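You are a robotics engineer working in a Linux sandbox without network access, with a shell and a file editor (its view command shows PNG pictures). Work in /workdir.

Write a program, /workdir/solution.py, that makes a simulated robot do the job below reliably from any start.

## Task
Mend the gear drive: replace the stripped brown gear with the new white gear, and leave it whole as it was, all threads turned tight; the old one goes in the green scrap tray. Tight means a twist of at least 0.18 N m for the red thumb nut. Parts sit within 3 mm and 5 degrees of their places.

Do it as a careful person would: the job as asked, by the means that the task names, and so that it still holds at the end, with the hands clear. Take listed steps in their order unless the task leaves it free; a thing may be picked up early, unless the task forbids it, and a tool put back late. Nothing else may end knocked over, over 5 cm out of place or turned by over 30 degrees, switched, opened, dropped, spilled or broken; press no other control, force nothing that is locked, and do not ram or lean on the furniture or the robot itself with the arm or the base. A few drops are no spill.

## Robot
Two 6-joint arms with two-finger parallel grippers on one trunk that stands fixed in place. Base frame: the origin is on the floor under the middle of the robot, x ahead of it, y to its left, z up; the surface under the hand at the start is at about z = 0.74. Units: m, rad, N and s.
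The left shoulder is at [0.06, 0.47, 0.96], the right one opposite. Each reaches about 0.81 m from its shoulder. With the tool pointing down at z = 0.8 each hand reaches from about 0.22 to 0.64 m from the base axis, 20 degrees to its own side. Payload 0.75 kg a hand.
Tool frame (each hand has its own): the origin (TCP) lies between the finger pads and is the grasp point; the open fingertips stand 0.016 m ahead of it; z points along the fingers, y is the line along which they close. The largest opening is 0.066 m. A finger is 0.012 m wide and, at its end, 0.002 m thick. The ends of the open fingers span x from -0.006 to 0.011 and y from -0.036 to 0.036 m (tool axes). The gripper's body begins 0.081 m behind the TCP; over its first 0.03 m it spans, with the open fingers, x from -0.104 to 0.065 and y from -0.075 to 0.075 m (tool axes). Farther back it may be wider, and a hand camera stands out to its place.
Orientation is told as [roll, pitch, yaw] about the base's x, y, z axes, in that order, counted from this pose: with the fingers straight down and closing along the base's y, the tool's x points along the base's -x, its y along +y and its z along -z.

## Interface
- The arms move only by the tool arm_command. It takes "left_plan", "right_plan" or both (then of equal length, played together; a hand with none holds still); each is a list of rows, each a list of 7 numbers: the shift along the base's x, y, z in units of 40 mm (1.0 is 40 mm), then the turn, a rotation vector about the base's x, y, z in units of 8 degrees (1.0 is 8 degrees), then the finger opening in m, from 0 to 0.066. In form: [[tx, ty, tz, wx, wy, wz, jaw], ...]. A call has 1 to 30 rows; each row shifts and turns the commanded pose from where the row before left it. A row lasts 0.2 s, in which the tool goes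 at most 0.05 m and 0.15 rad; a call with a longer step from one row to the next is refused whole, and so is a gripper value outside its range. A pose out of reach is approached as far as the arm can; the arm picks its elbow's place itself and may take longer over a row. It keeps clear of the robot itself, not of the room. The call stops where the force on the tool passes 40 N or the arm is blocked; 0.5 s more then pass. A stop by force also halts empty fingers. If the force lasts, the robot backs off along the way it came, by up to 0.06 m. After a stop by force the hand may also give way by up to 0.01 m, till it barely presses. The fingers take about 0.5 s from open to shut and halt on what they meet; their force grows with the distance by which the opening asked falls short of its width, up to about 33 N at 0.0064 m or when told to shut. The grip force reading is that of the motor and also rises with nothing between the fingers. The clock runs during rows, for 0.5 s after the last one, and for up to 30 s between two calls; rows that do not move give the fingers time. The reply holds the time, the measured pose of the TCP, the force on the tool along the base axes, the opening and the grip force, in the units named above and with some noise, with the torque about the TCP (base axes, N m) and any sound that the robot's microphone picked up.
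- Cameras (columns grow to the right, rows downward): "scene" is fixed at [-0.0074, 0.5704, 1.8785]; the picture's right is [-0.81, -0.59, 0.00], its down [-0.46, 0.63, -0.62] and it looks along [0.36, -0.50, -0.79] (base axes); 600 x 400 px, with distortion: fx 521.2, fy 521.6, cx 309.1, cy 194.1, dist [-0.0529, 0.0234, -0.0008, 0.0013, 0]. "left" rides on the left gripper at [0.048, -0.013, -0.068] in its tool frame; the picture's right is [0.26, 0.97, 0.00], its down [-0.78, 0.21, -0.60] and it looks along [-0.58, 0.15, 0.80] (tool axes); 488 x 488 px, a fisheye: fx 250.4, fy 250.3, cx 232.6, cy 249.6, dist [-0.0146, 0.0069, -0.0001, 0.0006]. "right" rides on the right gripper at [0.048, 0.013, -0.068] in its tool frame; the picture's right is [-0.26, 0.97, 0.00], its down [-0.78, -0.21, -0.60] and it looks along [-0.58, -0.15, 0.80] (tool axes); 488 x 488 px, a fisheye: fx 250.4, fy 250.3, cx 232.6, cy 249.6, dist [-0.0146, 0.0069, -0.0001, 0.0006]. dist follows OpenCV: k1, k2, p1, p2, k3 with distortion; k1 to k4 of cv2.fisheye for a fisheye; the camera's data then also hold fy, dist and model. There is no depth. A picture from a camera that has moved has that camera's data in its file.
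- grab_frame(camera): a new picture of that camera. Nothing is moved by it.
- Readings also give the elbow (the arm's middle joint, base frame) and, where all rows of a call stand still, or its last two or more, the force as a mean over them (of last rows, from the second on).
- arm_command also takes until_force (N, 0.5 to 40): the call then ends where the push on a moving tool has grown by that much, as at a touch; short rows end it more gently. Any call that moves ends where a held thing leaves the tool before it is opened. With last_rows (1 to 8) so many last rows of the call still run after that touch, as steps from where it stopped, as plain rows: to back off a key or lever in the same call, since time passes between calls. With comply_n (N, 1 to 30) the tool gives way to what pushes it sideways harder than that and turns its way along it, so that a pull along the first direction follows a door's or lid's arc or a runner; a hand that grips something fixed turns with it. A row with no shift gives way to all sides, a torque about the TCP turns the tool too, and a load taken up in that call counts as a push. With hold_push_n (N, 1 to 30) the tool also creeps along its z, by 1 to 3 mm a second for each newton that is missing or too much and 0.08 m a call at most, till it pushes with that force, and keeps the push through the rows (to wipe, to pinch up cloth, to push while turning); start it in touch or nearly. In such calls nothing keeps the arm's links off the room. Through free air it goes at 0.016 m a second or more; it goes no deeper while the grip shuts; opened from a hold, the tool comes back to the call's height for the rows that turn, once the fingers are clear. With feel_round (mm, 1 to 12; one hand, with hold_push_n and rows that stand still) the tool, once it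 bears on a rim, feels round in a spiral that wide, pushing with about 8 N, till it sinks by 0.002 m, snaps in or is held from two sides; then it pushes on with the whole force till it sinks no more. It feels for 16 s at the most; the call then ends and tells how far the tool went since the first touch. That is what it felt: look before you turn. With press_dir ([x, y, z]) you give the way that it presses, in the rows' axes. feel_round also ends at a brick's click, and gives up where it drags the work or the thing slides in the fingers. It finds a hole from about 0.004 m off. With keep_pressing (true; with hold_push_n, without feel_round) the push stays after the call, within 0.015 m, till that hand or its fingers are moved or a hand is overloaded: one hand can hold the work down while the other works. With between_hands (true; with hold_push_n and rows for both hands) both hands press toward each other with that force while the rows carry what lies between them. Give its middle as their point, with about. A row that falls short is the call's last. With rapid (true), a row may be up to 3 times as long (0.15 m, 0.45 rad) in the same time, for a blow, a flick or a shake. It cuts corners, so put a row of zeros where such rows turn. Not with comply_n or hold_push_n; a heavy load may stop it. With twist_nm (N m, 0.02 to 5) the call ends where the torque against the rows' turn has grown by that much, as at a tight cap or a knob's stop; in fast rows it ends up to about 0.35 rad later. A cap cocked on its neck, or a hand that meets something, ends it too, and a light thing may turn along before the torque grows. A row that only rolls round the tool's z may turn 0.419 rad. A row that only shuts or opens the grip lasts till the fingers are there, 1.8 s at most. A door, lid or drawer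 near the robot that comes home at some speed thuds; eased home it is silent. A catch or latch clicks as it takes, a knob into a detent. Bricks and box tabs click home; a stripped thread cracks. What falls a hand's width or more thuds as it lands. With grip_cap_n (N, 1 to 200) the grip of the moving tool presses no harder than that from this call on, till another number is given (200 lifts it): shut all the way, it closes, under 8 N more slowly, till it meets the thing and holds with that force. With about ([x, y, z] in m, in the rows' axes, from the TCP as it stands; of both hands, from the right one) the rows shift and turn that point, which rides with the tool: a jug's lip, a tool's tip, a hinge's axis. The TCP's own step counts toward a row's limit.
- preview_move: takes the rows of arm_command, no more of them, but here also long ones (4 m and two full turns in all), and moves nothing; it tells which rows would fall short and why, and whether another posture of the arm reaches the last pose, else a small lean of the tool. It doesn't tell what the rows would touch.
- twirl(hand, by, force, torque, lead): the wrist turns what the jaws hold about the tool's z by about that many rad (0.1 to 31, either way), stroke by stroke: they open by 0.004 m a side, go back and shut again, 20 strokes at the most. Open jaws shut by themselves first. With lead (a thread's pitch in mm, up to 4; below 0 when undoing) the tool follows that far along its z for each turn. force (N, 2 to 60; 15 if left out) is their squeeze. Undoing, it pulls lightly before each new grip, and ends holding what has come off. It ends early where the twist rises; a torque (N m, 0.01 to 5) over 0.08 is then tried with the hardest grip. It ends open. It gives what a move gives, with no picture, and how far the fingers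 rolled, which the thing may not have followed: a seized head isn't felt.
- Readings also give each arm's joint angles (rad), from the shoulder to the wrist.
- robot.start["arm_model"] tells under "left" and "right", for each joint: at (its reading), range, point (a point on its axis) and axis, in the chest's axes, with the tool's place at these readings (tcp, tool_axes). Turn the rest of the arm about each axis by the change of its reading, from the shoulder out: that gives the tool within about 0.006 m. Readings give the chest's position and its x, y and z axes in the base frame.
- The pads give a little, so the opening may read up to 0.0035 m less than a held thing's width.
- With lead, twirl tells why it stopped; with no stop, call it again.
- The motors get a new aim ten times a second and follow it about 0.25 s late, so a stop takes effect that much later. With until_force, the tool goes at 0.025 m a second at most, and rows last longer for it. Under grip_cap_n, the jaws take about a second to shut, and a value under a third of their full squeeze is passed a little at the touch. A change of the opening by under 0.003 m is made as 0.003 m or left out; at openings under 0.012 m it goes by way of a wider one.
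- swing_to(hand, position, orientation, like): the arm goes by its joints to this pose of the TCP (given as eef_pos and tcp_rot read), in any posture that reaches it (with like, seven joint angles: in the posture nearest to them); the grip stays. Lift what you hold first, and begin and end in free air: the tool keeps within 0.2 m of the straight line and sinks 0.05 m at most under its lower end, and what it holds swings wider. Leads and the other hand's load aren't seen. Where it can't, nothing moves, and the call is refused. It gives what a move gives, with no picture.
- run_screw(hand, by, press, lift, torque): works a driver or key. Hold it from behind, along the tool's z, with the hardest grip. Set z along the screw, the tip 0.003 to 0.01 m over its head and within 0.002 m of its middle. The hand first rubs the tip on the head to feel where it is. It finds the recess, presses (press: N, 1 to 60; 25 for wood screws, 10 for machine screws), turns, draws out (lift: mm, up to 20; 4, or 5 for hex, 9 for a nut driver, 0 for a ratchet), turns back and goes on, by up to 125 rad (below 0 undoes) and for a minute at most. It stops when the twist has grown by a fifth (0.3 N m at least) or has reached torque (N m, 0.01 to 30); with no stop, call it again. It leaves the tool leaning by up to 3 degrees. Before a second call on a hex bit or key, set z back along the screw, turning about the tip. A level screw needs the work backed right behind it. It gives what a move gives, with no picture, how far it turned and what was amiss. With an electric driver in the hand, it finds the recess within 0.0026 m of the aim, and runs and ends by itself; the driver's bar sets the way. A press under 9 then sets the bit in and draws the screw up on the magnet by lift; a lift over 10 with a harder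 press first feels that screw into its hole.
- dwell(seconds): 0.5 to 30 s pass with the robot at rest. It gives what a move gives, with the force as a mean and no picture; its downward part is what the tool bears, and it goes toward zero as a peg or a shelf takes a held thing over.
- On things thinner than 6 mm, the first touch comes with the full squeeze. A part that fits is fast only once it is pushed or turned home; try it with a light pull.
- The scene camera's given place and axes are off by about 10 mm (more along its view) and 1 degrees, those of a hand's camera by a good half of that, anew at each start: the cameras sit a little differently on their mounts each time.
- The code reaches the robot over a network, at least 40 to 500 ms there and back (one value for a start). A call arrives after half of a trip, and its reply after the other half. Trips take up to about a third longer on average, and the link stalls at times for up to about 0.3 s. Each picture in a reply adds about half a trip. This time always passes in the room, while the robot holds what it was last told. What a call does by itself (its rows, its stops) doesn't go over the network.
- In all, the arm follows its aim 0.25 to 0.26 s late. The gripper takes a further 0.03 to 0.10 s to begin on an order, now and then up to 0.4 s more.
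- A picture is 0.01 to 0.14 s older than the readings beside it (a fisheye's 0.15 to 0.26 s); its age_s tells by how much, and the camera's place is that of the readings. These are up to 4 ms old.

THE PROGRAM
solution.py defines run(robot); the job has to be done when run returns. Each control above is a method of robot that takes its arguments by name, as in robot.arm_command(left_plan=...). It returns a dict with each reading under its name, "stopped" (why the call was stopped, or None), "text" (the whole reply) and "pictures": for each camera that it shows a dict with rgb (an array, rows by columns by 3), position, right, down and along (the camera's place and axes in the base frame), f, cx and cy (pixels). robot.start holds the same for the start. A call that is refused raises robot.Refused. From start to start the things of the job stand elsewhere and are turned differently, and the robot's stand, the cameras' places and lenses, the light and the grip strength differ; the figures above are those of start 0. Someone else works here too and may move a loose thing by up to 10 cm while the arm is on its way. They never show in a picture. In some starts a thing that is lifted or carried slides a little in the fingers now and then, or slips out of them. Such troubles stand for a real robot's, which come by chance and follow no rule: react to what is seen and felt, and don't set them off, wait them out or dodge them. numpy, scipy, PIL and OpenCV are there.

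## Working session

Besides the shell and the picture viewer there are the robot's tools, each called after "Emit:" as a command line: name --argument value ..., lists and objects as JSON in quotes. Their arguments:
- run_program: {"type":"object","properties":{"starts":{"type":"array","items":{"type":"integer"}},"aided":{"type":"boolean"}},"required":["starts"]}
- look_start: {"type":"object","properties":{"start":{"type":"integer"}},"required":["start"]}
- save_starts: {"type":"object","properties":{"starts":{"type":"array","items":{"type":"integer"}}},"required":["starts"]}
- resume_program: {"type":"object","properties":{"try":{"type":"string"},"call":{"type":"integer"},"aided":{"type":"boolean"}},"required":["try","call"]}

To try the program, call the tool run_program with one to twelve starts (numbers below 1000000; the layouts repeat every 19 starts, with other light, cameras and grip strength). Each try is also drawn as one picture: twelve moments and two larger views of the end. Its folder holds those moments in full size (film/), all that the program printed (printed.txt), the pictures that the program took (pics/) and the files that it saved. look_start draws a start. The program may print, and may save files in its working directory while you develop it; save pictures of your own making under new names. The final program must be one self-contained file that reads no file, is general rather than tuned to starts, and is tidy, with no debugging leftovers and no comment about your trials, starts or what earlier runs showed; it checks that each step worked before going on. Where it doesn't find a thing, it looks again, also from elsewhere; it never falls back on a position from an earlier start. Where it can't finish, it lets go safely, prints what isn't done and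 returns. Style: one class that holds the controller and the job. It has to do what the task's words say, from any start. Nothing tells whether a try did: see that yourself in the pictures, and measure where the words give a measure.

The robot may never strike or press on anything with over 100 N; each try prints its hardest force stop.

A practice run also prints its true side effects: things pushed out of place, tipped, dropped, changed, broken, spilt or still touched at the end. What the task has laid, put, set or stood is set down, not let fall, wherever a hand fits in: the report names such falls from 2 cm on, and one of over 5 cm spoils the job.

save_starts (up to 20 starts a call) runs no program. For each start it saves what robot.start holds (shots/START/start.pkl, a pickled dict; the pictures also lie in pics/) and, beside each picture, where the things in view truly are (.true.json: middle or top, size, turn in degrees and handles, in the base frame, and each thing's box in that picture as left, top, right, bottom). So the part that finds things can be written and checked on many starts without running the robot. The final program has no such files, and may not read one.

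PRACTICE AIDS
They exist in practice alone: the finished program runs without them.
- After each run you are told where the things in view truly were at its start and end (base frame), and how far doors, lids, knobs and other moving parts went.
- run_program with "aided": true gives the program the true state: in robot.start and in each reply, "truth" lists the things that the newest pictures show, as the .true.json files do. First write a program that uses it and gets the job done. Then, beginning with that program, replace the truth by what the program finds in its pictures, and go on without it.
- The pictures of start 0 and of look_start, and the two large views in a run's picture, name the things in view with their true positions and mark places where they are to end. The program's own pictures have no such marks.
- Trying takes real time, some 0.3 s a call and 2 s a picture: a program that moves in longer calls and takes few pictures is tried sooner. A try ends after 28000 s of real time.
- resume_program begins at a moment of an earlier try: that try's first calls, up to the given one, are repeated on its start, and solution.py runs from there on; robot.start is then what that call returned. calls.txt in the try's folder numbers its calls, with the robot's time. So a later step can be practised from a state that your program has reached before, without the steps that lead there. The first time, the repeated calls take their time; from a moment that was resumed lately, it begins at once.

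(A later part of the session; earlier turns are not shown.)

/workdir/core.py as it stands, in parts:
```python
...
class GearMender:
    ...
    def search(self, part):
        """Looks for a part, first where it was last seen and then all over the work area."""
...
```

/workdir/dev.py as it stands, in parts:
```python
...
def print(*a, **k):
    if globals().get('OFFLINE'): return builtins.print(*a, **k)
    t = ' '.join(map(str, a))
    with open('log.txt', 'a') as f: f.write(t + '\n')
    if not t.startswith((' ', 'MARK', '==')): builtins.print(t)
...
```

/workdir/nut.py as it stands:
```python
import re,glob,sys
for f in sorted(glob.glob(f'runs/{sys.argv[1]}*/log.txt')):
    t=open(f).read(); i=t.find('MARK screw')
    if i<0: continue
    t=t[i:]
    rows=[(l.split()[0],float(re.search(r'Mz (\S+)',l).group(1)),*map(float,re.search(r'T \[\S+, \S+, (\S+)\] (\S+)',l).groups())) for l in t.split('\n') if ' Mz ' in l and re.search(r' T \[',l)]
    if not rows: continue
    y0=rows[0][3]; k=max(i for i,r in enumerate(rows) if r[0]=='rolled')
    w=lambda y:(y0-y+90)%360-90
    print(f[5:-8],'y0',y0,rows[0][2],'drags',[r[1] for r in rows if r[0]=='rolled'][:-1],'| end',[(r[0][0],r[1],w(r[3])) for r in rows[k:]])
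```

Emit:
run_program --starts '[0,6,10,18,14,15,16,17]' --aided true

```text
start 0: the program ran to its end; ended at 606 s after 325 calls; force stops 0; side effects: none; picture: runs/018_start0/film.png
truly, at the start (base frame, m): new white gear middle [0.363, 0.094, 0.756], turned 178.0 degrees; black output gear middle [0.424, -0.059, 0.787], turned -90.0 degrees; blue bridge middle [0.424, -0.04, 0.791], turned -90.0 degrees; red thumb nut middle [0.424, -0.059, 0.821], turned -90.0 degrees; stripped brown gear middle [0.424, -0.021, 0.786], turned -90.0 degrees; red magnet coil middle [0.469, -0.195, 0.766], turned 90.0 degrees; dark grey sock middle [0.502, 0.255, 0.744], its own corners (two of the hem, then the upper outer ends) [[0.363, 0.3, 0.745], [0.491, 0.19, 0.745], [0.654, 0.254, 0.746], [0.63, 0.306, 0.747]], the middle of its top edge [0.474, 0.262, 0.741], 100% lying open; green scrap tray middle [0.526, 0.101, 0.752], turned 134.0 degrees; base servo middle [0.469, -0.3, 0.763], turned -90.0 degrees; dark grey sock middle [0.502, 0.365, 0.744], its own corners (two of the hem, then the upper outer ends) [[0.363, 0.41, 0.745], [0.491, 0.3, 0.745], [0.654, 0.364, 0.746], [0.63, 0.416, 0.747]], the middle of its top edge [0.474, 0.372, 0.741], 100% lying open; shoulder servo middle [0.569, -0.25, 0.766], turned -90.0 degrees; brass thumb nut middle [0.449, -0.405, 0.748], turned 90.0 degrees; grey turntable middle [0.569, -0.335, 0.75], turned -90.0 degrees; brass thumb nut middle [0.449, -0.47, 0.748], turned 90.0 degrees
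truly, at the end (base frame, m): new white gear middle [0.424, -0.021, 0.786], turned 164.0 degrees; black output gear middle [0.424, -0.058, 0.787], turned -90.0 degrees; blue bridge middle [0.424, -0.04, 0.791], turned 90.0 degrees; red thumb nut middle [0.424, -0.059, 0.821], turned 127.0 degrees; stripped brown gear middle [0.529, 0.099, 0.76], turned -78.0 degrees; scrap tray top [0.526, 0.101, 0.744], turned 134.0 degrees; brass thumb nut middle [0.449, -0.405, 0.748], turned 90.0 degrees; brass thumb nut middle [0.449, -0.47, 0.748], turned 90.0 degrees; base servo middle [0.469, -0.3, 0.763], turned -90.0 degrees; dark grey sock middle [0.502, 0.365, 0.744], its own corners (two of the hem, then the upper outer ends) [[0.363, 0.41, 0.745], [0.491, 0.3, 0.745], [0.654, 0.364, 0.746], [0.63, 0.416, 0.747]], the middle of its top edge [0.474, 0.372, 0.741], 100% lying open; red magnet coil middle [0.469, -0.195, 0.766], turned 90.0 degrees; purple screen cloth middle [0.461, 0.576, 0.74], its own corners [[0.338, 0.702, 0.741], [0.334, 0.463, 0.742], [0.575, 0.456, 0.741], [0.58, 0.694, 0.741]], 100% lying open; dark grey sock middle [0.502, 0.255, 0.744], its own corners (two of the hem, then the upper outer ends) [[0.363, 0.3, 0.745], [0.491, 0.19, 0.745], [0.654, 0.254, 0.746], [0.63, 0.306, 0.747]], the middle of its top edge [0.474, 0.262, 0.741], 100% lying open; yellow link middle [0.449, -0.616, 0.758], turned -90.0 degrees; grey turntable middle [0.569, -0.335, 0.75], turned -90.0 degrees; shoulder servo middle [0.569, -0.25, 0.766], turned -90.0 degrees
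The drive is mended and the old gear is in the tray. The nut bore about 0.34 N m.

start 6: the program ran to its end; ended at 578 s after 303 calls; force stops 0; side effects: none; picture: runs/018_start6/film.png
truly, at the start (base frame, m): new white gear middle [0.369, 0.038, 0.756], turned -35.0 degrees; black output gear middle [0.424, -0.109, 0.787], turned -90.0 degrees; blue bridge middle [0.424, -0.09, 0.791], turned -90.0 degrees; red thumb nut middle [0.424, -0.109, 0.821], turned -90.0 degrees; stripped brown gear middle [0.424, -0.071, 0.786], turned -90.0 degrees; scrap tray top [0.561, 0.002, 0.744], turned -75.0 degrees; dark grey sock middle [0.502, 0.205, 0.744], its own corners (two of the hem, then the upper outer ends) [[0.363, 0.25, 0.745], [0.491, 0.14, 0.745], [0.654, 0.204, 0.746], [0.63, 0.256, 0.747]], the middle of its top edge [0.474, 0.212, 0.741], 100% lying open; green scrap tray middle [0.561, 0.002, 0.752], turned -75.0 degrees; red magnet coil middle [0.469, -0.245, 0.766], turned 90.0 degrees; dark grey sock middle [0.502, 0.315, 0.744], its own corners (two of the hem, then the upper outer ends) [[0.363, 0.36, 0.745], [0.491, 0.25, 0.745], [0.654, 0.314, 0.746], [0.63, 0.366, 0.747]], the middle of its top edge [0.474, 0.322, 0.741], 100% lying open; base servo middle [0.469, -0.35, 0.763], turned -90.0 degrees; shoulder servo middle [0.569, -0.3, 0.766], turned -90.0 degrees
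truly, at the end (base frame, m): new white gear middle [0.424, -0.072, 0.786], turned -16.0 degrees; black output gear middle [0.424, -0.108, 0.787], turned -90.0 degrees; blue bridge middle [0.424, -0.09, 0.791], turned -90.0 degrees; scrap tray top [0.561, 0.002, 0.744], turned -75.0 degrees; brass thumb nut middle [0.449, -0.455, 0.748], turned 90.0 degrees; base servo middle [0.469, -0.35, 0.763], turned -90.0 degrees; brass thumb nut middle [0.449, -0.52, 0.748], turned 90.0 degrees; red magnet coil middle [0.469, -0.245, 0.766], turned 90.0 degrees; purple screen cloth middle [0.461, 0.526, 0.74], its own corners [[0.338, 0.652, 0.741], [0.334, 0.413, 0.742], [0.575, 0.406, 0.741], [0.58, 0.644, 0.741]], 100% lying open; dark grey sock middle [0.502, 0.315, 0.744], its own corners (two of the hem, then the upper outer ends) [[0.363, 0.36, 0.745], [0.491, 0.25, 0.745], [0.654, 0.314, 0.746], [0.63, 0.366, 0.747]], the middle of its top edge [0.474, 0.322, 0.741], 100% lying open; grey turntable middle [0.569, -0.385, 0.75], turned -90.0 degrees; shoulder servo middle [0.569, -0.3, 0.766], turned -90.0 degrees; dark grey sock middle [0.502, 0.205, 0.744], its own corners (two of the hem, then the upper outer ends) [[0.363, 0.25, 0.745], [0.491, 0.14, 0.745], [0.654, 0.204, 0.746], [0.63, 0.256, 0.747]], the middle of its top edge [0.474, 0.212, 0.741], 100% lying open; yellow link middle [0.449, -0.666, 0.758], turned -90.0 degrees
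The drive is mended and the old gear is in the tray. The nut bore about 0.30 N m.

start 10: the program ran to its end; ended at 549 s after 309 calls; force stops 0; side effects: none; picture: runs/018_start10/film.png
truly, at the start (base frame, m): new white gear middle [0.337, 0.142, 0.756], turned -120.0 degrees; black output gear middle [0.424, -0.009, 0.787], turned -90.0 degrees; blue bridge middle [0.424, 0.01, 0.791], turned -90.0 degrees; red thumb nut middle [0.424, -0.009, 0.821], turned -90.0 degrees; stripped brown gear middle [0.424, 0.029, 0.786], turned -90.0 degrees; scrap tray top [0.554, 0.112, 0.744], turned -105.0 degrees; red magnet coil middle [0.469, -0.145, 0.766], turned 90.0 degrees; dark grey sock middle [0.502, 0.305, 0.744], its own corners (two of the hem, then the upper outer ends) [[0.363, 0.35, 0.745], [0.491, 0.24, 0.745], [0.654, 0.304, 0.746], [0.63, 0.356, 0.747]], the middle of its top edge [0.474, 0.312, 0.741], 100% lying open; base servo middle [0.469, -0.25, 0.763], turned -90.0 degrees; green scrap tray middle [0.554, 0.112, 0.752], turned -105.0 degrees; dark grey sock middle [0.502, 0.415, 0.744], its own corners (two of the hem, then the upper outer ends) [[0.363, 0.46, 0.745], [0.491, 0.35, 0.745], [0.654, 0.414, 0.746], [0.63, 0.466, 0.747]], the middle of its top edge [0.474, 0.422, 0.741], 100% lying open; shoulder servo middle [0.569, -0.2, 0.766], turned -90.0 degrees; brass thumb nut middle [0.449, -0.355, 0.748], turned 90.0 degrees; grey turntable middle [0.569, -0.285, 0.75], turned -90.0 degrees; brass thumb nut middle [0.449, -0.42, 0.748], turned 90.0 degrees
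truly, at the end (base frame, m): new white gear middle [0.424, 0.029, 0.786], turned -121.0 degrees; black output gear middle [0.424, -0.009, 0.787], turned -90.0 degrees; blue bridge middle [0.424, 0.01, 0.791], turned -90.0 degrees; red thumb nut middle [0.424, -0.009, 0.821], turned -2.0 degrees; stripped brown gear middle [0.545, 0.124, 0.76], turned -75.0 degrees; scrap tray top [0.554, 0.112, 0.744], turned -105.0 degrees; brass thumb nut middle [0.449, -0.42, 0.748], turned 90.0 degrees; brass thumb nut middle [0.449, -0.355, 0.748], turned 90.0 degrees; base servo middle [0.469, -0.25, 0.763], turned -90.0 degrees; yellow link middle [0.449, -0.566, 0.758], turned -90.0 degrees; dark grey sock middle [0.502, 0.415, 0.744], its own corners (two of the hem, then the upper outer ends) [[0.363, 0.46, 0.745], [0.491, 0.35, 0.745], [0.654, 0.414, 0.746], [0.63, 0.466, 0.747]], the middle of its top edge [0.474, 0.422, 0.741], 100% lying open; dark grey sock middle [0.502, 0.305, 0.744], its own corners (two of the hem, then the upper outer ends) [[0.363, 0.35, 0.745], [0.491, 0.24, 0.745], [0.654, 0.304, 0.746], [0.63, 0.356, 0.747]], the middle of its top edge [0.474, 0.312, 0.741], 100% lying open; red magnet coil middle [0.469, -0.145, 0.766], turned 90.0 degrees; grey turntable middle [0.569, -0.285, 0.75], turned -90.0 degrees; purple screen cloth middle [0.461, 0.626, 0.74], its own corners [[0.338, 0.752, 0.741], [0.334, 0.513, 0.742], [0.575, 0.506, 0.741], [0.58, 0.744, 0.741]], 100% lying open; shoulder servo middle [0.569, -0.2, 0.766], turned -90.0 degrees
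Mishap: the hand is held off its place.
The drive is mended and the old gear is in the tray. The nut bore about 0.33 N m.

start 18: the program ran to its end; ended at 634 s after 347 calls; force stops 0; side effects: none; picture: runs/018_start18/film.png
truly, at the start (base frame, m): new white gear middle [0.299, 0.132, 0.756], turned 145.0 degrees; black output gear middle [0.424, 0.041, 0.787], turned -90.0 degrees; blue bridge middle [0.424, 0.06, 0.791], turned -90.0 degrees; red thumb nut middle [0.424, 0.041, 0.821], turned -90.0 degrees; stripped brown gear middle [0.424, 0.079, 0.786], turned -90.0 degrees; scrap tray top [0.601, 0.132, 0.744], turned -97.0 degrees; dark grey sock middle [0.502, 0.355, 0.744], its own corners (two of the hem, then the upper outer ends) [[0.363, 0.4, 0.745], [0.491, 0.29, 0.745], [0.654, 0.354, 0.746], [0.63, 0.406, 0.747]], the middle of its top edge [0.474, 0.362, 0.741], 100% lying open; dark grey sock middle [0.502, 0.465, 0.744], its own corners (two of the hem, then the upper outer ends) [[0.363, 0.51, 0.745], [0.491, 0.4, 0.745], [0.654, 0.464, 0.746], [0.63, 0.516, 0.747]], the middle of its top edge [0.474, 0.472, 0.741], 100% lying open; red magnet coil middle [0.469, -0.095, 0.766], turned 90.0 degrees; base servo middle [0.469, -0.2, 0.763], turned -90.0 degrees; green scrap tray middle [0.601, 0.132, 0.752], turned -97.0 degrees; shoulder servo middle [0.569, -0.15, 0.766], turned -90.0 degrees
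truly, at the end (base frame, m): new white gear middle [0.424, 0.079, 0.786], turned 150.0 degrees; black output gear middle [0.424, 0.041, 0.787], turned 60.0 degrees; blue bridge middle [0.424, 0.06, 0.791], turned -90.0 degrees; red thumb nut middle [0.424, 0.041, 0.821], turned 145.0 degrees; stripped brown gear middle [0.606, 0.131, 0.76], turned -75.0 degrees; scrap tray top [0.601, 0.132, 0.744], turned -97.0 degrees; brass thumb nut middle [0.449, -0.37, 0.748], turned 90.0 degrees; brass thumb nut middle [0.449, -0.305, 0.748], turned 90.0 degrees; yellow link middle [0.449, -0.516, 0.758], turned -90.0 degrees; dark grey sock middle [0.502, 0.355, 0.744], its own corners (two of the hem, then the upper outer ends) [[0.363, 0.4, 0.745], [0.491, 0.29, 0.745], [0.654, 0.354, 0.746], [0.63, 0.406, 0.747]], the middle of its top edge [0.474, 0.362, 0.741], 100% lying open; dark grey sock middle [0.502, 0.465, 0.744], its own corners (two of the hem, then the upper outer ends) [[0.363, 0.51, 0.745], [0.491, 0.4, 0.745], [0.654, 0.464, 0.746], [0.63, 0.516, 0.747]], the middle of its top edge [0.474, 0.472, 0.741], 100% lying open; base servo middle [0.469, -0.2, 0.763], turned -90.0 degrees; grey turntable middle [0.569, -0.235, 0.75], turned -90.0 degrees; purple screen cloth middle [0.461, 0.676, 0.74], its own corners [[0.338, 0.802, 0.741], [0.334, 0.563, 0.742], [0.575, 0.556, 0.741], [0.58, 0.794, 0.741]], 100% lying open; red magnet coil middle [0.469, -0.095, 0.766], turned 90.0 degrees; shoulder servo middle [0.569, -0.15, 0.766], turned -90.0 degrees
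The drive is mended and the old gear is in the tray. The nut bore about 0.33 N m.

start 14: the program ran to its end; ended at 546 s after 310 calls; force stops 0; side effects: none; picture: runs/018_start14/film.png
truly, at the start (base frame, m): new white gear middle [0.374, 0.044, 0.756], turned 47.0 degrees; black output gear middle [0.424, -0.109, 0.787], turned -90.0 degrees; blue bridge middle [0.424, -0.09, 0.791], turned -90.0 degrees; red thumb nut middle [0.424, -0.109, 0.821], turned -90.0 degrees; stripped brown gear middle [0.424, -0.071, 0.786], turned -90.0 degrees; scrap tray top [0.559, 0.029, 0.744], turned -70.0 degrees; red magnet coil middle [0.469, -0.245, 0.766], turned 90.0 degrees; dark grey sock middle [0.502, 0.205, 0.744], its own corners (two of the hem, then the upper outer ends) [[0.363, 0.25, 0.745], [0.491, 0.14, 0.745], [0.654, 0.204, 0.746], [0.63, 0.256, 0.747]], the middle of its top edge [0.474, 0.212, 0.741], 100% lying open; green scrap tray middle [0.559, 0.029, 0.752], turned -70.0 degrees; base servo middle [0.469, -0.35, 0.763], turned -90.0 degrees; dark grey sock middle [0.502, 0.315, 0.744], its own corners (two of the hem, then the upper outer ends) [[0.363, 0.36, 0.745], [0.491, 0.25, 0.745], [0.654, 0.314, 0.746], [0.63, 0.366, 0.747]], the middle of its top edge [0.474, 0.322, 0.741], 100% lying open; shoulder servo middle [0.569, -0.3, 0.766], turned -90.0 degrees; brass thumb nut middle [0.449, -0.455, 0.748], turned 90.0 degrees; grey turntable middle [0.569, -0.385, 0.75], turned -90.0 degrees
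truly, at the end (base frame, m): new white gear middle [0.424, -0.072, 0.786], turned 62.0 degrees; black output gear middle [0.424, -0.109, 0.787], turned -90.0 degrees; blue bridge middle [0.424, -0.09, 0.791], turned -90.0 degrees; red thumb nut middle [0.424, -0.109, 0.821], turned -151.0 degrees; stripped brown gear middle [0.548, 0.028, 0.76], turned -74.0 degrees; scrap tray top [0.559, 0.029, 0.744], turned -70.0 degrees; base servo middle [0.469, -0.35, 0.763], turned -90.0 degrees; brass thumb nut middle [0.449, -0.455, 0.748], turned 90.0 degrees; red magnet coil middle [0.469, -0.245, 0.766], turned 90.0 degrees; purple screen cloth middle [0.461, 0.526, 0.74], its own corners [[0.338, 0.652, 0.741], [0.334, 0.413, 0.742], [0.575, 0.406, 0.741], [0.58, 0.644, 0.741]], 100% lying open; dark grey sock middle [0.502, 0.315, 0.744], its own corners (two of the hem, then the upper outer ends) [[0.363, 0.36, 0.745], [0.491, 0.25, 0.745], [0.654, 0.314, 0.746], [0.63, 0.366, 0.747]], the middle of its top edge [0.474, 0.322, 0.741], 100% lying open; shoulder servo middle [0.569, -0.3, 0.766], turned -90.0 degrees; grey turntable middle [0.569, -0.385, 0.75], turned -90.0 degrees; dark grey sock middle [0.502, 0.205, 0.744], its own corners (two of the hem, then the upper outer ends) [[0.363, 0.25, 0.745], [0.491, 0.14, 0.745], [0.654, 0.204, 0.746], [0.63, 0.256, 0.747]], the middle of its top edge [0.474, 0.212, 0.741], 100% lying open; yellow link middle [0.449, -0.666, 0.758], turned -90.0 degrees
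The drive is mended and the old gear is in the tray. The nut bore about 0.29 N m.

start 15: the program ran to its end; ended at 537 s after 292 calls; force stops 0; side effects: none; picture: runs/018_start15/film.png
truly, at the start (base frame, m): new white gear middle [0.296, 0.025, 0.756], turned -65.0 degrees; black output gear middle [0.424, -0.059, 0.787], turned -90.0 degrees; blue bridge middle [0.424, -0.04, 0.791], turned -90.0 degrees; red thumb nut middle [0.424, -0.059, 0.821], turned -90.0 degrees; stripped brown gear middle [0.424, -0.021, 0.786], turned -90.0 degrees; scrap tray top [0.603, 0.043, 0.744], turned -118.0 degrees; red magnet coil middle [0.469, -0.195, 0.766], turned 90.0 degrees; dark grey sock middle [0.502, 0.256, 0.744], its own corners (two of the hem, then the upper outer ends) [[0.363, 0.3, 0.745], [0.491, 0.19, 0.745], [0.654, 0.255, 0.746], [0.63, 0.306, 0.747]], the middle of its top edge [0.474, 0.262, 0.741], 100% lying open; base servo middle [0.469, -0.3, 0.763], turned -90.0 degrees; green scrap tray middle [0.603, 0.043, 0.752], turned -118.0 degrees; shoulder servo middle [0.569, -0.25, 0.766], turned -90.0 degrees; dark grey sock middle [0.502, 0.366, 0.744], its own corners (two of the hem, then the upper outer ends) [[0.363, 0.41, 0.745], [0.491, 0.3, 0.745], [0.654, 0.365, 0.746], [0.63, 0.416, 0.747]], the middle of its top edge [0.474, 0.372, 0.741], 100% lying open; brass thumb nut middle [0.449, -0.405, 0.748], turned 90.0 degrees; grey turntable middle [0.569, -0.335, 0.75], turned -90.0 degrees
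truly, at the end (base frame, m): new white gear middle [0.424, -0.021, 0.786], turned -66.0 degrees; black output gear middle [0.424, -0.059, 0.787], turned -90.0 degrees; blue bridge middle [0.424, -0.04, 0.791], turned -90.0 degrees; red thumb nut middle [0.424, -0.059, 0.821], turned -139.0 degrees; stripped brown gear middle [0.598, 0.046, 0.76], turned -60.0 degrees; scrap tray top [0.604, 0.043, 0.744], turned -118.0 degrees; brass thumb nut middle [0.449, -0.405, 0.748], turned 90.0 degrees; brass thumb nut middle [0.449, -0.47, 0.748], turned 90.0 degrees; base servo middle [0.469, -0.3, 0.763], turned -90.0 degrees; dark grey sock middle [0.502, 0.366, 0.744], its own corners (two of the hem, then the upper outer ends) [[0.363, 0.41, 0.745], [0.491, 0.3, 0.745], [0.654, 0.365, 0.746], [0.63, 0.416, 0.747]], the middle of its top edge [0.474, 0.372, 0.741], 100% lying open; red magnet coil middle [0.469, -0.195, 0.766], turned 90.0 degrees; purple screen cloth middle [0.461, 0.576, 0.74], its own corners [[0.338, 0.702, 0.741], [0.334, 0.463, 0.742], [0.575, 0.456, 0.741], [0.579, 0.695, 0.741]], 100% lying open; yellow link middle [0.449, -0.616, 0.758], turned -90.0 degrees; dark grey sock middle [0.502, 0.256, 0.744], its own corners (two of the hem, then the upper outer ends) [[0.363, 0.3, 0.745], [0.491, 0.19, 0.745], [0.654, 0.255, 0.746], [0.63, 0.306, 0.747]], the middle of its top edge [0.474, 0.262, 0.741], 100% lying open; grey turntable middle [0.569, -0.335, 0.75], turned -90.0 degrees; shoulder servo middle [0.569, -0.25, 0.766], turned -90.0 degrees
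The drive is mended and the old gear is in the tray. The nut bore about 0.35 N m.

start 16: the program ran to its end; ended at 304 s after 147 calls; force stops 0; side effects: drive nut is still touched; picture: runs/018_start16/film.png
truly, at the start (base frame, m): new white gear middle [0.335, 0.077, 0.756], turned -71.0 degrees; black output gear middle [0.424, -0.009, 0.787], turned -90.0 degrees; blue bridge middle [0.424, 0.01, 0.791], turned -90.0 degrees; red thumb nut middle [0.424, -0.009, 0.821], turned -90.0 degrees; stripped brown gear middle [0.424, 0.029, 0.786], turned -90.0 degrees; scrap tray top [0.519, 0.137, 0.744], turned -82.0 degrees; red magnet coil middle [0.469, -0.145, 0.766], turned 90.0 degrees; base servo middle [0.469, -0.25, 0.763], turned -90.0 degrees; shoulder servo middle [0.569, -0.2, 0.766], turned -90.0 degrees; green scrap tray middle [0.519, 0.137, 0.752], turned -82.0 degrees; brass thumb nut middle [0.449, -0.355, 0.748], turned 90.0 degrees; grey turntable middle [0.569, -0.285, 0.75], turned -90.0 degrees; dark grey sock middle [0.502, 0.306, 0.744], its own corners (two of the hem, then the upper outer ends) [[0.363, 0.35, 0.745], [0.491, 0.24, 0.745], [0.654, 0.305, 0.746], [0.63, 0.356, 0.747]], the middle of its top edge [0.474, 0.312, 0.741], 100% lying open; brass thumb nut middle [0.449, -0.42, 0.748], turned 90.0 degrees; gear drive leaflet middle [0.723, -0.007, 0.873], turned -86.0 degrees; dark grey sock middle [0.502, 0.416, 0.744], its own corners (two of the hem, then the upper outer ends) [[0.363, 0.46, 0.745], [0.491, 0.35, 0.745], [0.654, 0.415, 0.746], [0.63, 0.466, 0.747]], the middle of its top edge [0.474, 0.422, 0.741], 100% lying open
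truly, at the end (base frame, m): new white gear middle [0.335, 0.077, 0.756], turned -71.0 degrees; black output gear middle [0.424, -0.009, 0.787], turned -90.0 degrees; blue bridge middle [0.424, 0.01, 0.791], turned -90.0 degrees; red thumb nut middle [0.299, -0.4, 0.975], turned -49.0 degrees; stripped brown gear middle [0.424, 0.029, 0.786], turned -90.0 degrees; scrap tray top [0.519, 0.137, 0.744], turned -82.0 degrees; brass thumb nut middle [0.449, -0.42, 0.748], turned 90.0 degrees; brass thumb nut middle [0.449, -0.355, 0.748], turned 90.0 degrees; dark grey sock middle [0.502, 0.416, 0.744], its own corners (two of the hem, then the upper outer ends) [[0.363, 0.46, 0.745], [0.491, 0.35, 0.745], [0.654, 0.415, 0.746], [0.63, 0.466, 0.747]], the middle of its top edge [0.474, 0.422, 0.741], 100% lying open; base servo middle [0.469, -0.25, 0.763], turned -90.0 degrees; yellow link middle [0.449, -0.566, 0.758], turned -90.0 degrees; dark grey sock middle [0.502, 0.306, 0.744], its own corners (two of the hem, then the upper outer ends) [[0.363, 0.35, 0.745], [0.491, 0.24, 0.745], [0.654, 0.305, 0.746], [0.63, 0.356, 0.747]], the middle of its top edge [0.474, 0.312, 0.741], 100% lying open; purple screen cloth middle [0.461, 0.626, 0.74], its own corners [[0.338, 0.752, 0.741], [0.334, 0.513, 0.742], [0.575, 0.506, 0.741], [0.579, 0.745, 0.741]], 100% lying open; red magnet coil middle [0.469, -0.145, 0.766], turned 90.0 degrees; grey turntable middle [0.569, -0.285, 0.75], turned -90.0 degrees; shoulder servo middle [0.569, -0.2, 0.766], turned -90.0 degrees
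Giving up: the red thumb nut would not come off.
Not done: the red thumb nut is not known to be fitted in its place.
Not done: the blue bridge is not known to be fitted in its place.
Not done: the black gear is not known to be fitted in its place.
Not done: the brown gear is not known to be in the scrap tray.
Not done: the white gear is not known to be fitted in its place.

start 17: the program ran to its end; ended at 771 s after 359 calls; force stops 0; side effects: none; picture: runs/018_start17/film.png
truly, at the start (base frame, m): new white gear middle [0.365, 0.104, 0.756], turned -153.0 degrees; black output gear middle [0.424, -0.059, 0.787], turned -90.0 degrees; blue bridge middle [0.424, -0.04, 0.791], turned -90.0 degrees; red thumb nut middle [0.424, -0.059, 0.821], turned -90.0 degrees; stripped brown gear middle [0.424, -0.021, 0.786], turned -90.0 degrees; scrap tray top [0.605, 0.029, 0.744], turned -71.0 degrees; dark grey sock middle [0.502, 0.255, 0.744], its own corners (two of the hem, then the upper outer ends) [[0.363, 0.3, 0.745], [0.491, 0.19, 0.745], [0.654, 0.254, 0.746], [0.63, 0.306, 0.747]], the middle of its top edge [0.474, 0.262, 0.741], 100% lying open; dark grey sock middle [0.502, 0.365, 0.744], its own corners (two of the hem, then the upper outer ends) [[0.363, 0.41, 0.745], [0.491, 0.3, 0.745], [0.654, 0.364, 0.746], [0.63, 0.416, 0.747]], the middle of its top edge [0.474, 0.372, 0.741], 100% lying open; green scrap tray middle [0.605, 0.029, 0.752], turned -71.0 degrees; red magnet coil middle [0.469, -0.195, 0.766], turned 90.0 degrees; base servo middle [0.469, -0.3, 0.763], turned -90.0 degrees
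truly, at the end (base frame, m): new white gear middle [0.424, -0.021, 0.786], turned -168.0 degrees; black output gear middle [0.424, -0.059, 0.787], turned -90.0 degrees; blue bridge middle [0.424, -0.04, 0.791], turned -89.0 degrees; red thumb nut middle [0.424, -0.059, 0.821], turned 135.0 degrees; stripped brown gear middle [0.594, 0.03, 0.76], turned -75.0 degrees; scrap tray top [0.605, 0.029, 0.744], turned -71.0 degrees; brass thumb nut middle [0.449, -0.405, 0.748], turned 90.0 degrees; brass thumb nut middle [0.449, -0.47, 0.748], turned 90.0 degrees; base servo middle [0.469, -0.3, 0.763], turned -90.0 degrees; dark grey sock middle [0.502, 0.365, 0.744], its own corners (two of the hem, then the upper outer ends) [[0.363, 0.41, 0.745], [0.491, 0.3, 0.745], [0.654, 0.364, 0.746], [0.63, 0.416, 0.747]], the middle of its top edge [0.474, 0.372, 0.741], 100% lying open; purple screen cloth middle [0.461, 0.576, 0.74], its own corners [[0.338, 0.702, 0.741], [0.334, 0.463, 0.742], [0.575, 0.456, 0.741], [0.58, 0.694, 0.741]], 100% lying open; red magnet coil middle [0.469, -0.195, 0.766], turned 90.0 degrees; dark grey sock middle [0.502, 0.255, 0.744], its own corners (two of the hem, then the upper outer ends) [[0.363, 0.3, 0.745], [0.491, 0.19, 0.745], [0.654, 0.254, 0.746], [0.63, 0.306, 0.747]], the middle of its top edge [0.474, 0.262, 0.741], 100% lying open; yellow link middle [0.449, -0.616, 0.758], turned -90.0 degrees; grey turntable middle [0.569, -0.335, 0.75], turned -90.0 degrees; shoulder servo middle [0.569, -0.25, 0.766], turned -90.0 degrees
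Mishap: the red thumb nut did not go all the way down.
Giving up: the brown gear was not found.
Not done: the brown gear is not known to be in the scrap tray.
```

```bash
cd /workdir && grep -A3 "before pull" runs/018_start16/log.txt | grep -v "^--" | cut -c1-150 | head -14; echo; for s in 0 6 10 14 15 17 18; do grep -h "play \[0. 0. 7\|before pull" runs/018_start$s/log.txt | python3 -c "
import sys,re
z=[float(re.search(r'(left|right) \[.*? (\S+) *\]',l).group(2)) for l in sys.stdin]; print($s,[round(b-a,1) for a,b in zip(z[::2],z[1::2])])"; done; echo --- 17; grep -B9 -A7 "Mishap" runs/018_start17/log.txt | cut -c1-170; awk '/== brown tray/{n++} n==2' runs/018_start17/log.txt | grep "=" | grep -v fit | cut -c1-150 | head -20; echo --- 10; grep -B4 -A1 Mishap runs/018_start10/log.txt | cut -c1-170; python nut.py 018
```

```text
   before pull t 157.2 right [ -3.4 -21.1  70.2]  F [12.3, 15.6, -0.3] Mz -0.07 g 0.0241 33.0 T [0.424, -0.009, 0.828] 55.0 5
     play [0. 0. 7. 0. 0. 0.] t 158.3 right [ -4.  -22.1  71.8]  F [5.2, 6.8, -5.5] Mz -0.05 g 0.0241 33.0 T [0.423, -0.009, 0.829] 55.0 5
     play [-0. -0. -7. -0. -0. -0.] t 159.1 right [ -3.4 -21.4  71.3]  F [10.9, 14.1, -0.4] Mz -0.07 g 0.0241 33.1 T [0.424, -0.009, 0.829] 55.0 5
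   after pull False t 159.1 right [ -3.4 -21.4  71.3]  F [10.9, 14.1, -0.4] Mz -0.07 g 0.0241 33.1 T [0.424, -0.009, 0.829] 55.0 5
   before pull t 172.3 right [ -2.7 -21.   69.9]  F [13.6, 18.0, -1.7] Mz -0.06 g 0.0245 33.3 T [0.424, -0.009, 0.828] 28.0 1
     play [0. 0. 7. 0. 0. 0.] t 173.4 right [ -2.8 -21.3  70.9]  F [4.6, 6.4, -7.0] Mz -0.06 g 0.0245 33.0 T [0.424, -0.009, 0.829] 28.0 1
     play [-0. -0. -7. -0. -0. -0.] t 174.2 right [ -2.8 -21.3  70.9]  F [11.3, 16.8, -1.5] Mz -0.08 g 0.0245 32.8 T [0.424, -0.009, 0.829] 28.0 1
   after pull False t 174.2 right [ -2.8 -21.3  70.9]  F [11.3, 16.8, -1.5] Mz -0.08 g 0.0245 32.8 T [0.424, -0.009, 0.829] 28.0 1
   before pull t 189.8 right [ -2.9 -21.   69.5]  F [6.3, 9.2, -3.8] Mz -0.09 g 0.0245 32.5 T [0.424, -0.009, 0.829] 0.0 1
     play [0. 0. 7. 0. 0. 0.] t 190.8 right [ -2.9 -21.4  71.9]  F [0.8, 1.9, -7.4] Mz -0.09 g 0.0245 33.0 T [0.424, -0.009, 0.831] 0.0 1
     play [-0. -0. -7. -0. -0. -0.] t 191.7 right [ -2.8 -21.5  72.3]  F [-1.1, -1.0, -1.8] Mz -0.08 g 0.0245 32.9 T [0.424, -0.009, 0.832] 0.0 1
   after pull False t 191.7 right [ -2.8 -21.5  72.3]  F [-1.1, -1.0, -1.8] Mz -0.08 g 0.0245 32.9 T [0.424, -0.009, 0.832] 0.0 1
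   before pull t 204.0 right [ -2.8 -20.9  71.2]  F [12.1, 17.4, 0.2] Mz -0.1 g 0.0245 32.8 T [0.424, -0.008, 0.827] -30.0 1
     play [0. 0. 7. 0. 0. 0.] t 205.1 right [ -3.1 -21.5  72.9]  F [7.1, 8.2, -4.6] Mz -0.03 g 0.0245 32.9 T [0.424, -0.009, 0.829] -30.0 1

0 [2.6, 2.2, 0.2, 3.4, 0.1]
6 [4.5, 0.1]
10 [3.6, 0.2]
14 [2.0, 3.7, 0.1]
15 [3.7, 0.1]
17 [2.5, 1.0, 3.5, 0.1]
18 [0.3, 1.1, 0.7, 2.5, 1.2, 2.0, 3.3, 0.2]
--- 17
   = nut mid [ 0.3354 -0.0526  0.747 ] tilt 0 iou 0.89 share 0.70  T [0.34, -0.056, 0.748] -148.0 0
     settle [-0.5 -0.4 -0.8 -0.   0.1  0. ] -> [-0.5 -0.4 -0.8] 0.0s
   shut t 514.8 right [-80.1 -13.4  -9.2]  F [-6.6, -8.9, 3.3] Mz -0.06 g 0.0249 32.3 
  aim seat [ 0.4188 -0.0543  0.8186] tilt 0 z [ 0. -0. -1.] grip [ 4.1  0.  10.8] pitch 0.1
   grip merits [1.67 1.25 1.32 1.08 1.33 1.04 1.34] slid 0.4 swung 0.5
    fit 72 v45 held n=57 share=0.00 
  aim seat [ 0.4188 -0.0543  0.8186] tilt 0 z [ 0. -0. -1.] grip [ 4.1  0.  10.8] pitch 0.1
     settle [ 1.4 -1.  -2.  -0.  -0.1 -0.2] -> [ 1.6 -1.1  0.3] 4.6s
   STOP t 532.8 stopped in row 5 (right hand): the force on the tool changed by as much as was asked; the commanded pose now l
Mishap: the red thumb nut did not go all the way down.
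  aim seat [ 0.4188 -0.0543  0.8186] tilt 0 z [ 0. -0. -1.] grip [ 4.1  0.  10.8] pitch 0.1
   grip merits [1.69 1.23 1.33 1.09 1.32 1.01 1.31] slid 0.4 swung 0.4
    fit 73 v46 held n=57 share=0.00 
  aim seat [ 0.4188 -0.0543  0.8186] tilt 0 z [ 0. -0. -1.] grip [ 4.1  0.  10.8] pitch 0.1
     settle [ 2.   1.6  2.8  0.6 -0.5  0. ] -> [ 0.5 -0.   1.1] 3.2s
   STOP t 551.9 stopped in row 5 (right hand): the force on the tool changed by as much as was asked; the commanded pose now l
   open t 553.2 right [  3.  -16.2  69.6]  F [-1.1, -0.1, 0.2] Mz 0.0 g 0.0407 0.0 
== brown tray
   = tray mid [0.5991 0.0311 0.7508] tilt 0 iou 0.70 share 0.52 merit 1.33 T [0.605, 0.029, 0.752] -71.0 0
   = brown mid [0.5867 0.0351 0.7569] tilt 33 iou 0.90 share 0.40 merit 1.19 T [0.594, 0.03, 0.76] -75.0 0
   = brown mid [0.5855 0.035  0.743 ] tilt 174 iou 0.91 share 0.42 merit 1.08 T [0.594, 0.03, 0.76] -75.0 0
   = brown mid [0.5907 0.0326 0.7503] tilt 107 iou 0.88 share 0.32 merit 1.03 T [0.594, 0.03, 0.76] -75.0 0
   = brown mid [0.5944 0.0328 0.7473] tilt 114 iou 0.92 share 0.33 merit 1.07 T [0.594, 0.03, 0.76] -75.0 0
   = brown mid [0.5855 0.0318 0.7578] tilt 118 iou 0.89 share 0.27 merit 1.16 T [0.594, 0.03, 0.76] -75.0 0
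   = brown mid [0.5785 0.0365 0.7514] tilt 61 iou 0.90 share 0.29 merit 0.90 T [0.594, 0.03, 0.76] -75.0 0
   = brown mid [0.5864 0.0326 0.7438] tilt 157 iou 0.92 share 0.40 merit 1.06 T [0.594, 0.03, 0.76] -75.0 0
   = brown mid [0.5848 0.0387 0.7554] tilt 32 iou 0.91 share 0.38 merit 1.15 T [0.594, 0.03, 0.76] -75.0 0
   = brown mid [0.5858 0.0388 0.7456] tilt 177 iou 0.89 share 0.35 merit 1.06 T [0.594, 0.03, 0.76] -75.0 0
   = brown mid [0.5933 0.0319 0.7487] tilt 106 iou 0.90 share 0.32 merit 1.01 T [0.594, 0.03, 0.76] -75.0 0
   = brown mid [0.5889 0.0276 0.7515] tilt 122 iou 0.89 share 0.30 merit 1.13 T [0.594, 0.03, 0.76] -75.0 0
   = brown mid [0.5939 0.0311 0.7482] tilt 105 iou 0.91 share 0.33 merit 1.02 T [0.594, 0.03, 0.76] -75.0 0
   = brown mid [0.5805 0.0384 0.7517] tilt 58 iou 0.91 share 0.35 merit 0.98 T [0.594, 0.03, 0.76] -75.0 0
   = brown mid [0.5853 0.0425 0.7584] tilt 48 iou 0.92 share 0.35 merit 1.14 T [0.594, 0.03, 0.76] -75.0 0
--- 10
     settle [-0.4  0.7  0.4  0.1  0.2 -0.1] -> [-0.4  0.7  0.4] 0.0s
   shut t 472.1 right [ -3.5 -21.6  64.8]  F [-7.9, -6.6, -3.0] Mz -0.09 g 0.0244 33.6 T [0.424, -0.009, 0.822] -159.0 0
   rolled yaw -1.99 t 478.9 right [ -1.6 -22.9  63.7]  F [12.2, 13.5, -0.3] Mz 0.11 g 0.0244 32.6 T [0.424, -0.009, 0.821] -130.0 0
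   open t 479.8 right [ -1.4 -22.1  66. ]  F [3.5, 3.0, -1.7] Mz 0.1 g 0.0403 0.1 T [0.424, -0.009, 0.821] -130.0 0
Mishap: the hand is held off its place.
MARK screw t 488.5
018_start0 y0 176.0 0.827 drags [0.1, 0.09, 0.11, 0.13, 0.11, 0.1] | end [('r', -0.34, 34.0), ('o', -0.08, 34.0), ('s', -0.09, 34.0), ('p', 0.26, 37.0), ('p', 0.33, 39.0), ('p', 0.39, 42.0), ('p', 0.34, 44.0), ('p', 0.34, 47.0), ('p', 0.45, 49.0), ('o', 0.09, 49.0)]
018_start10 y0 48.0 0.831 drags [0.13, 0.11, 0.13, 0.13, 0.13, 0.11] | end [('r', -0.47, 47.0), ('o', -0.13, 47.0), ('s', -0.1, 47.0), ('p', 0.42, 47.0), ('p', 0.41, 48.0), ('p', 0.47, 50.0), ('o', 0.12, 50.0)]
018_start14 y0 -118.0 0.827 drags [0.09, 0.07, 0.18, 0.13, 0.13, 0.07] | end [('r', -0.33, 22.0), ('o', -0.11, 21.0), ('s', -0.05, 21.0), ('p', 0.29, 24.0), ('p', 0.33, 27.0), ('p', 0.32, 29.0), ('p', 0.37, 31.0), ('p', 0.39, 33.0), ('p', 0.4, 33.0), ('o', 0.11, 33.0)]
018_start15 y0 -109.0 0.827 drags [0.09, 0.12, 0.1, 0.13, 0.12, 0.06] | end [('r', -0.34, 19.0), ('o', -0.13, 19.0), ('s', 0.06, 19.0), ('p', 0.34, 22.0), ('p', 0.34, 25.0), ('p', 0.37, 27.0), ('p', 0.46, 29.0), ('o', 0.16, 30.0)]
018_start17 y0 -163.0 0.827 drags [0.09, 0.14, 0.1, 0.1, 0.09, 0.15] | end [('r', -0.5, 60.0), ('o', -0.1, 60.0), ('s', 0.09, 60.0), ('p', 0.38, 61.0), ('p', 0.44, 62.0), ('o', 0.07, 62.0)]
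018_start18 y0 174.0 0.827 drags [0.12, 0.11, 0.11, 0.13, 0.12, 0.12] | end [('r', -0.33, 18.0), ('o', -0.1, 18.0), ('s', 0.03, 18.0), ('p', 0.2, 20.0), ('p', 0.27, 23.0), ('p', 0.32, 27.0), ('p', 0.45, 29.0), ('o', 0.13, 29.0)]
018_start6 y0 -76.0 0.827 drags [0.06, 0.16, 0.16, 0.12, 0.12, 0.07] | end [('r', -0.37, 39.0), ('o', -0.07, 39.0), ('s', 0.12, 39.0), ('p', 0.37, 41.0), ('p', 0.34, 44.0), ('p', 0.38, 46.0), ('p', 0.38, 48.0), ('p', 0.42, 51.0), ('o', 0.14, 51.0)]
```

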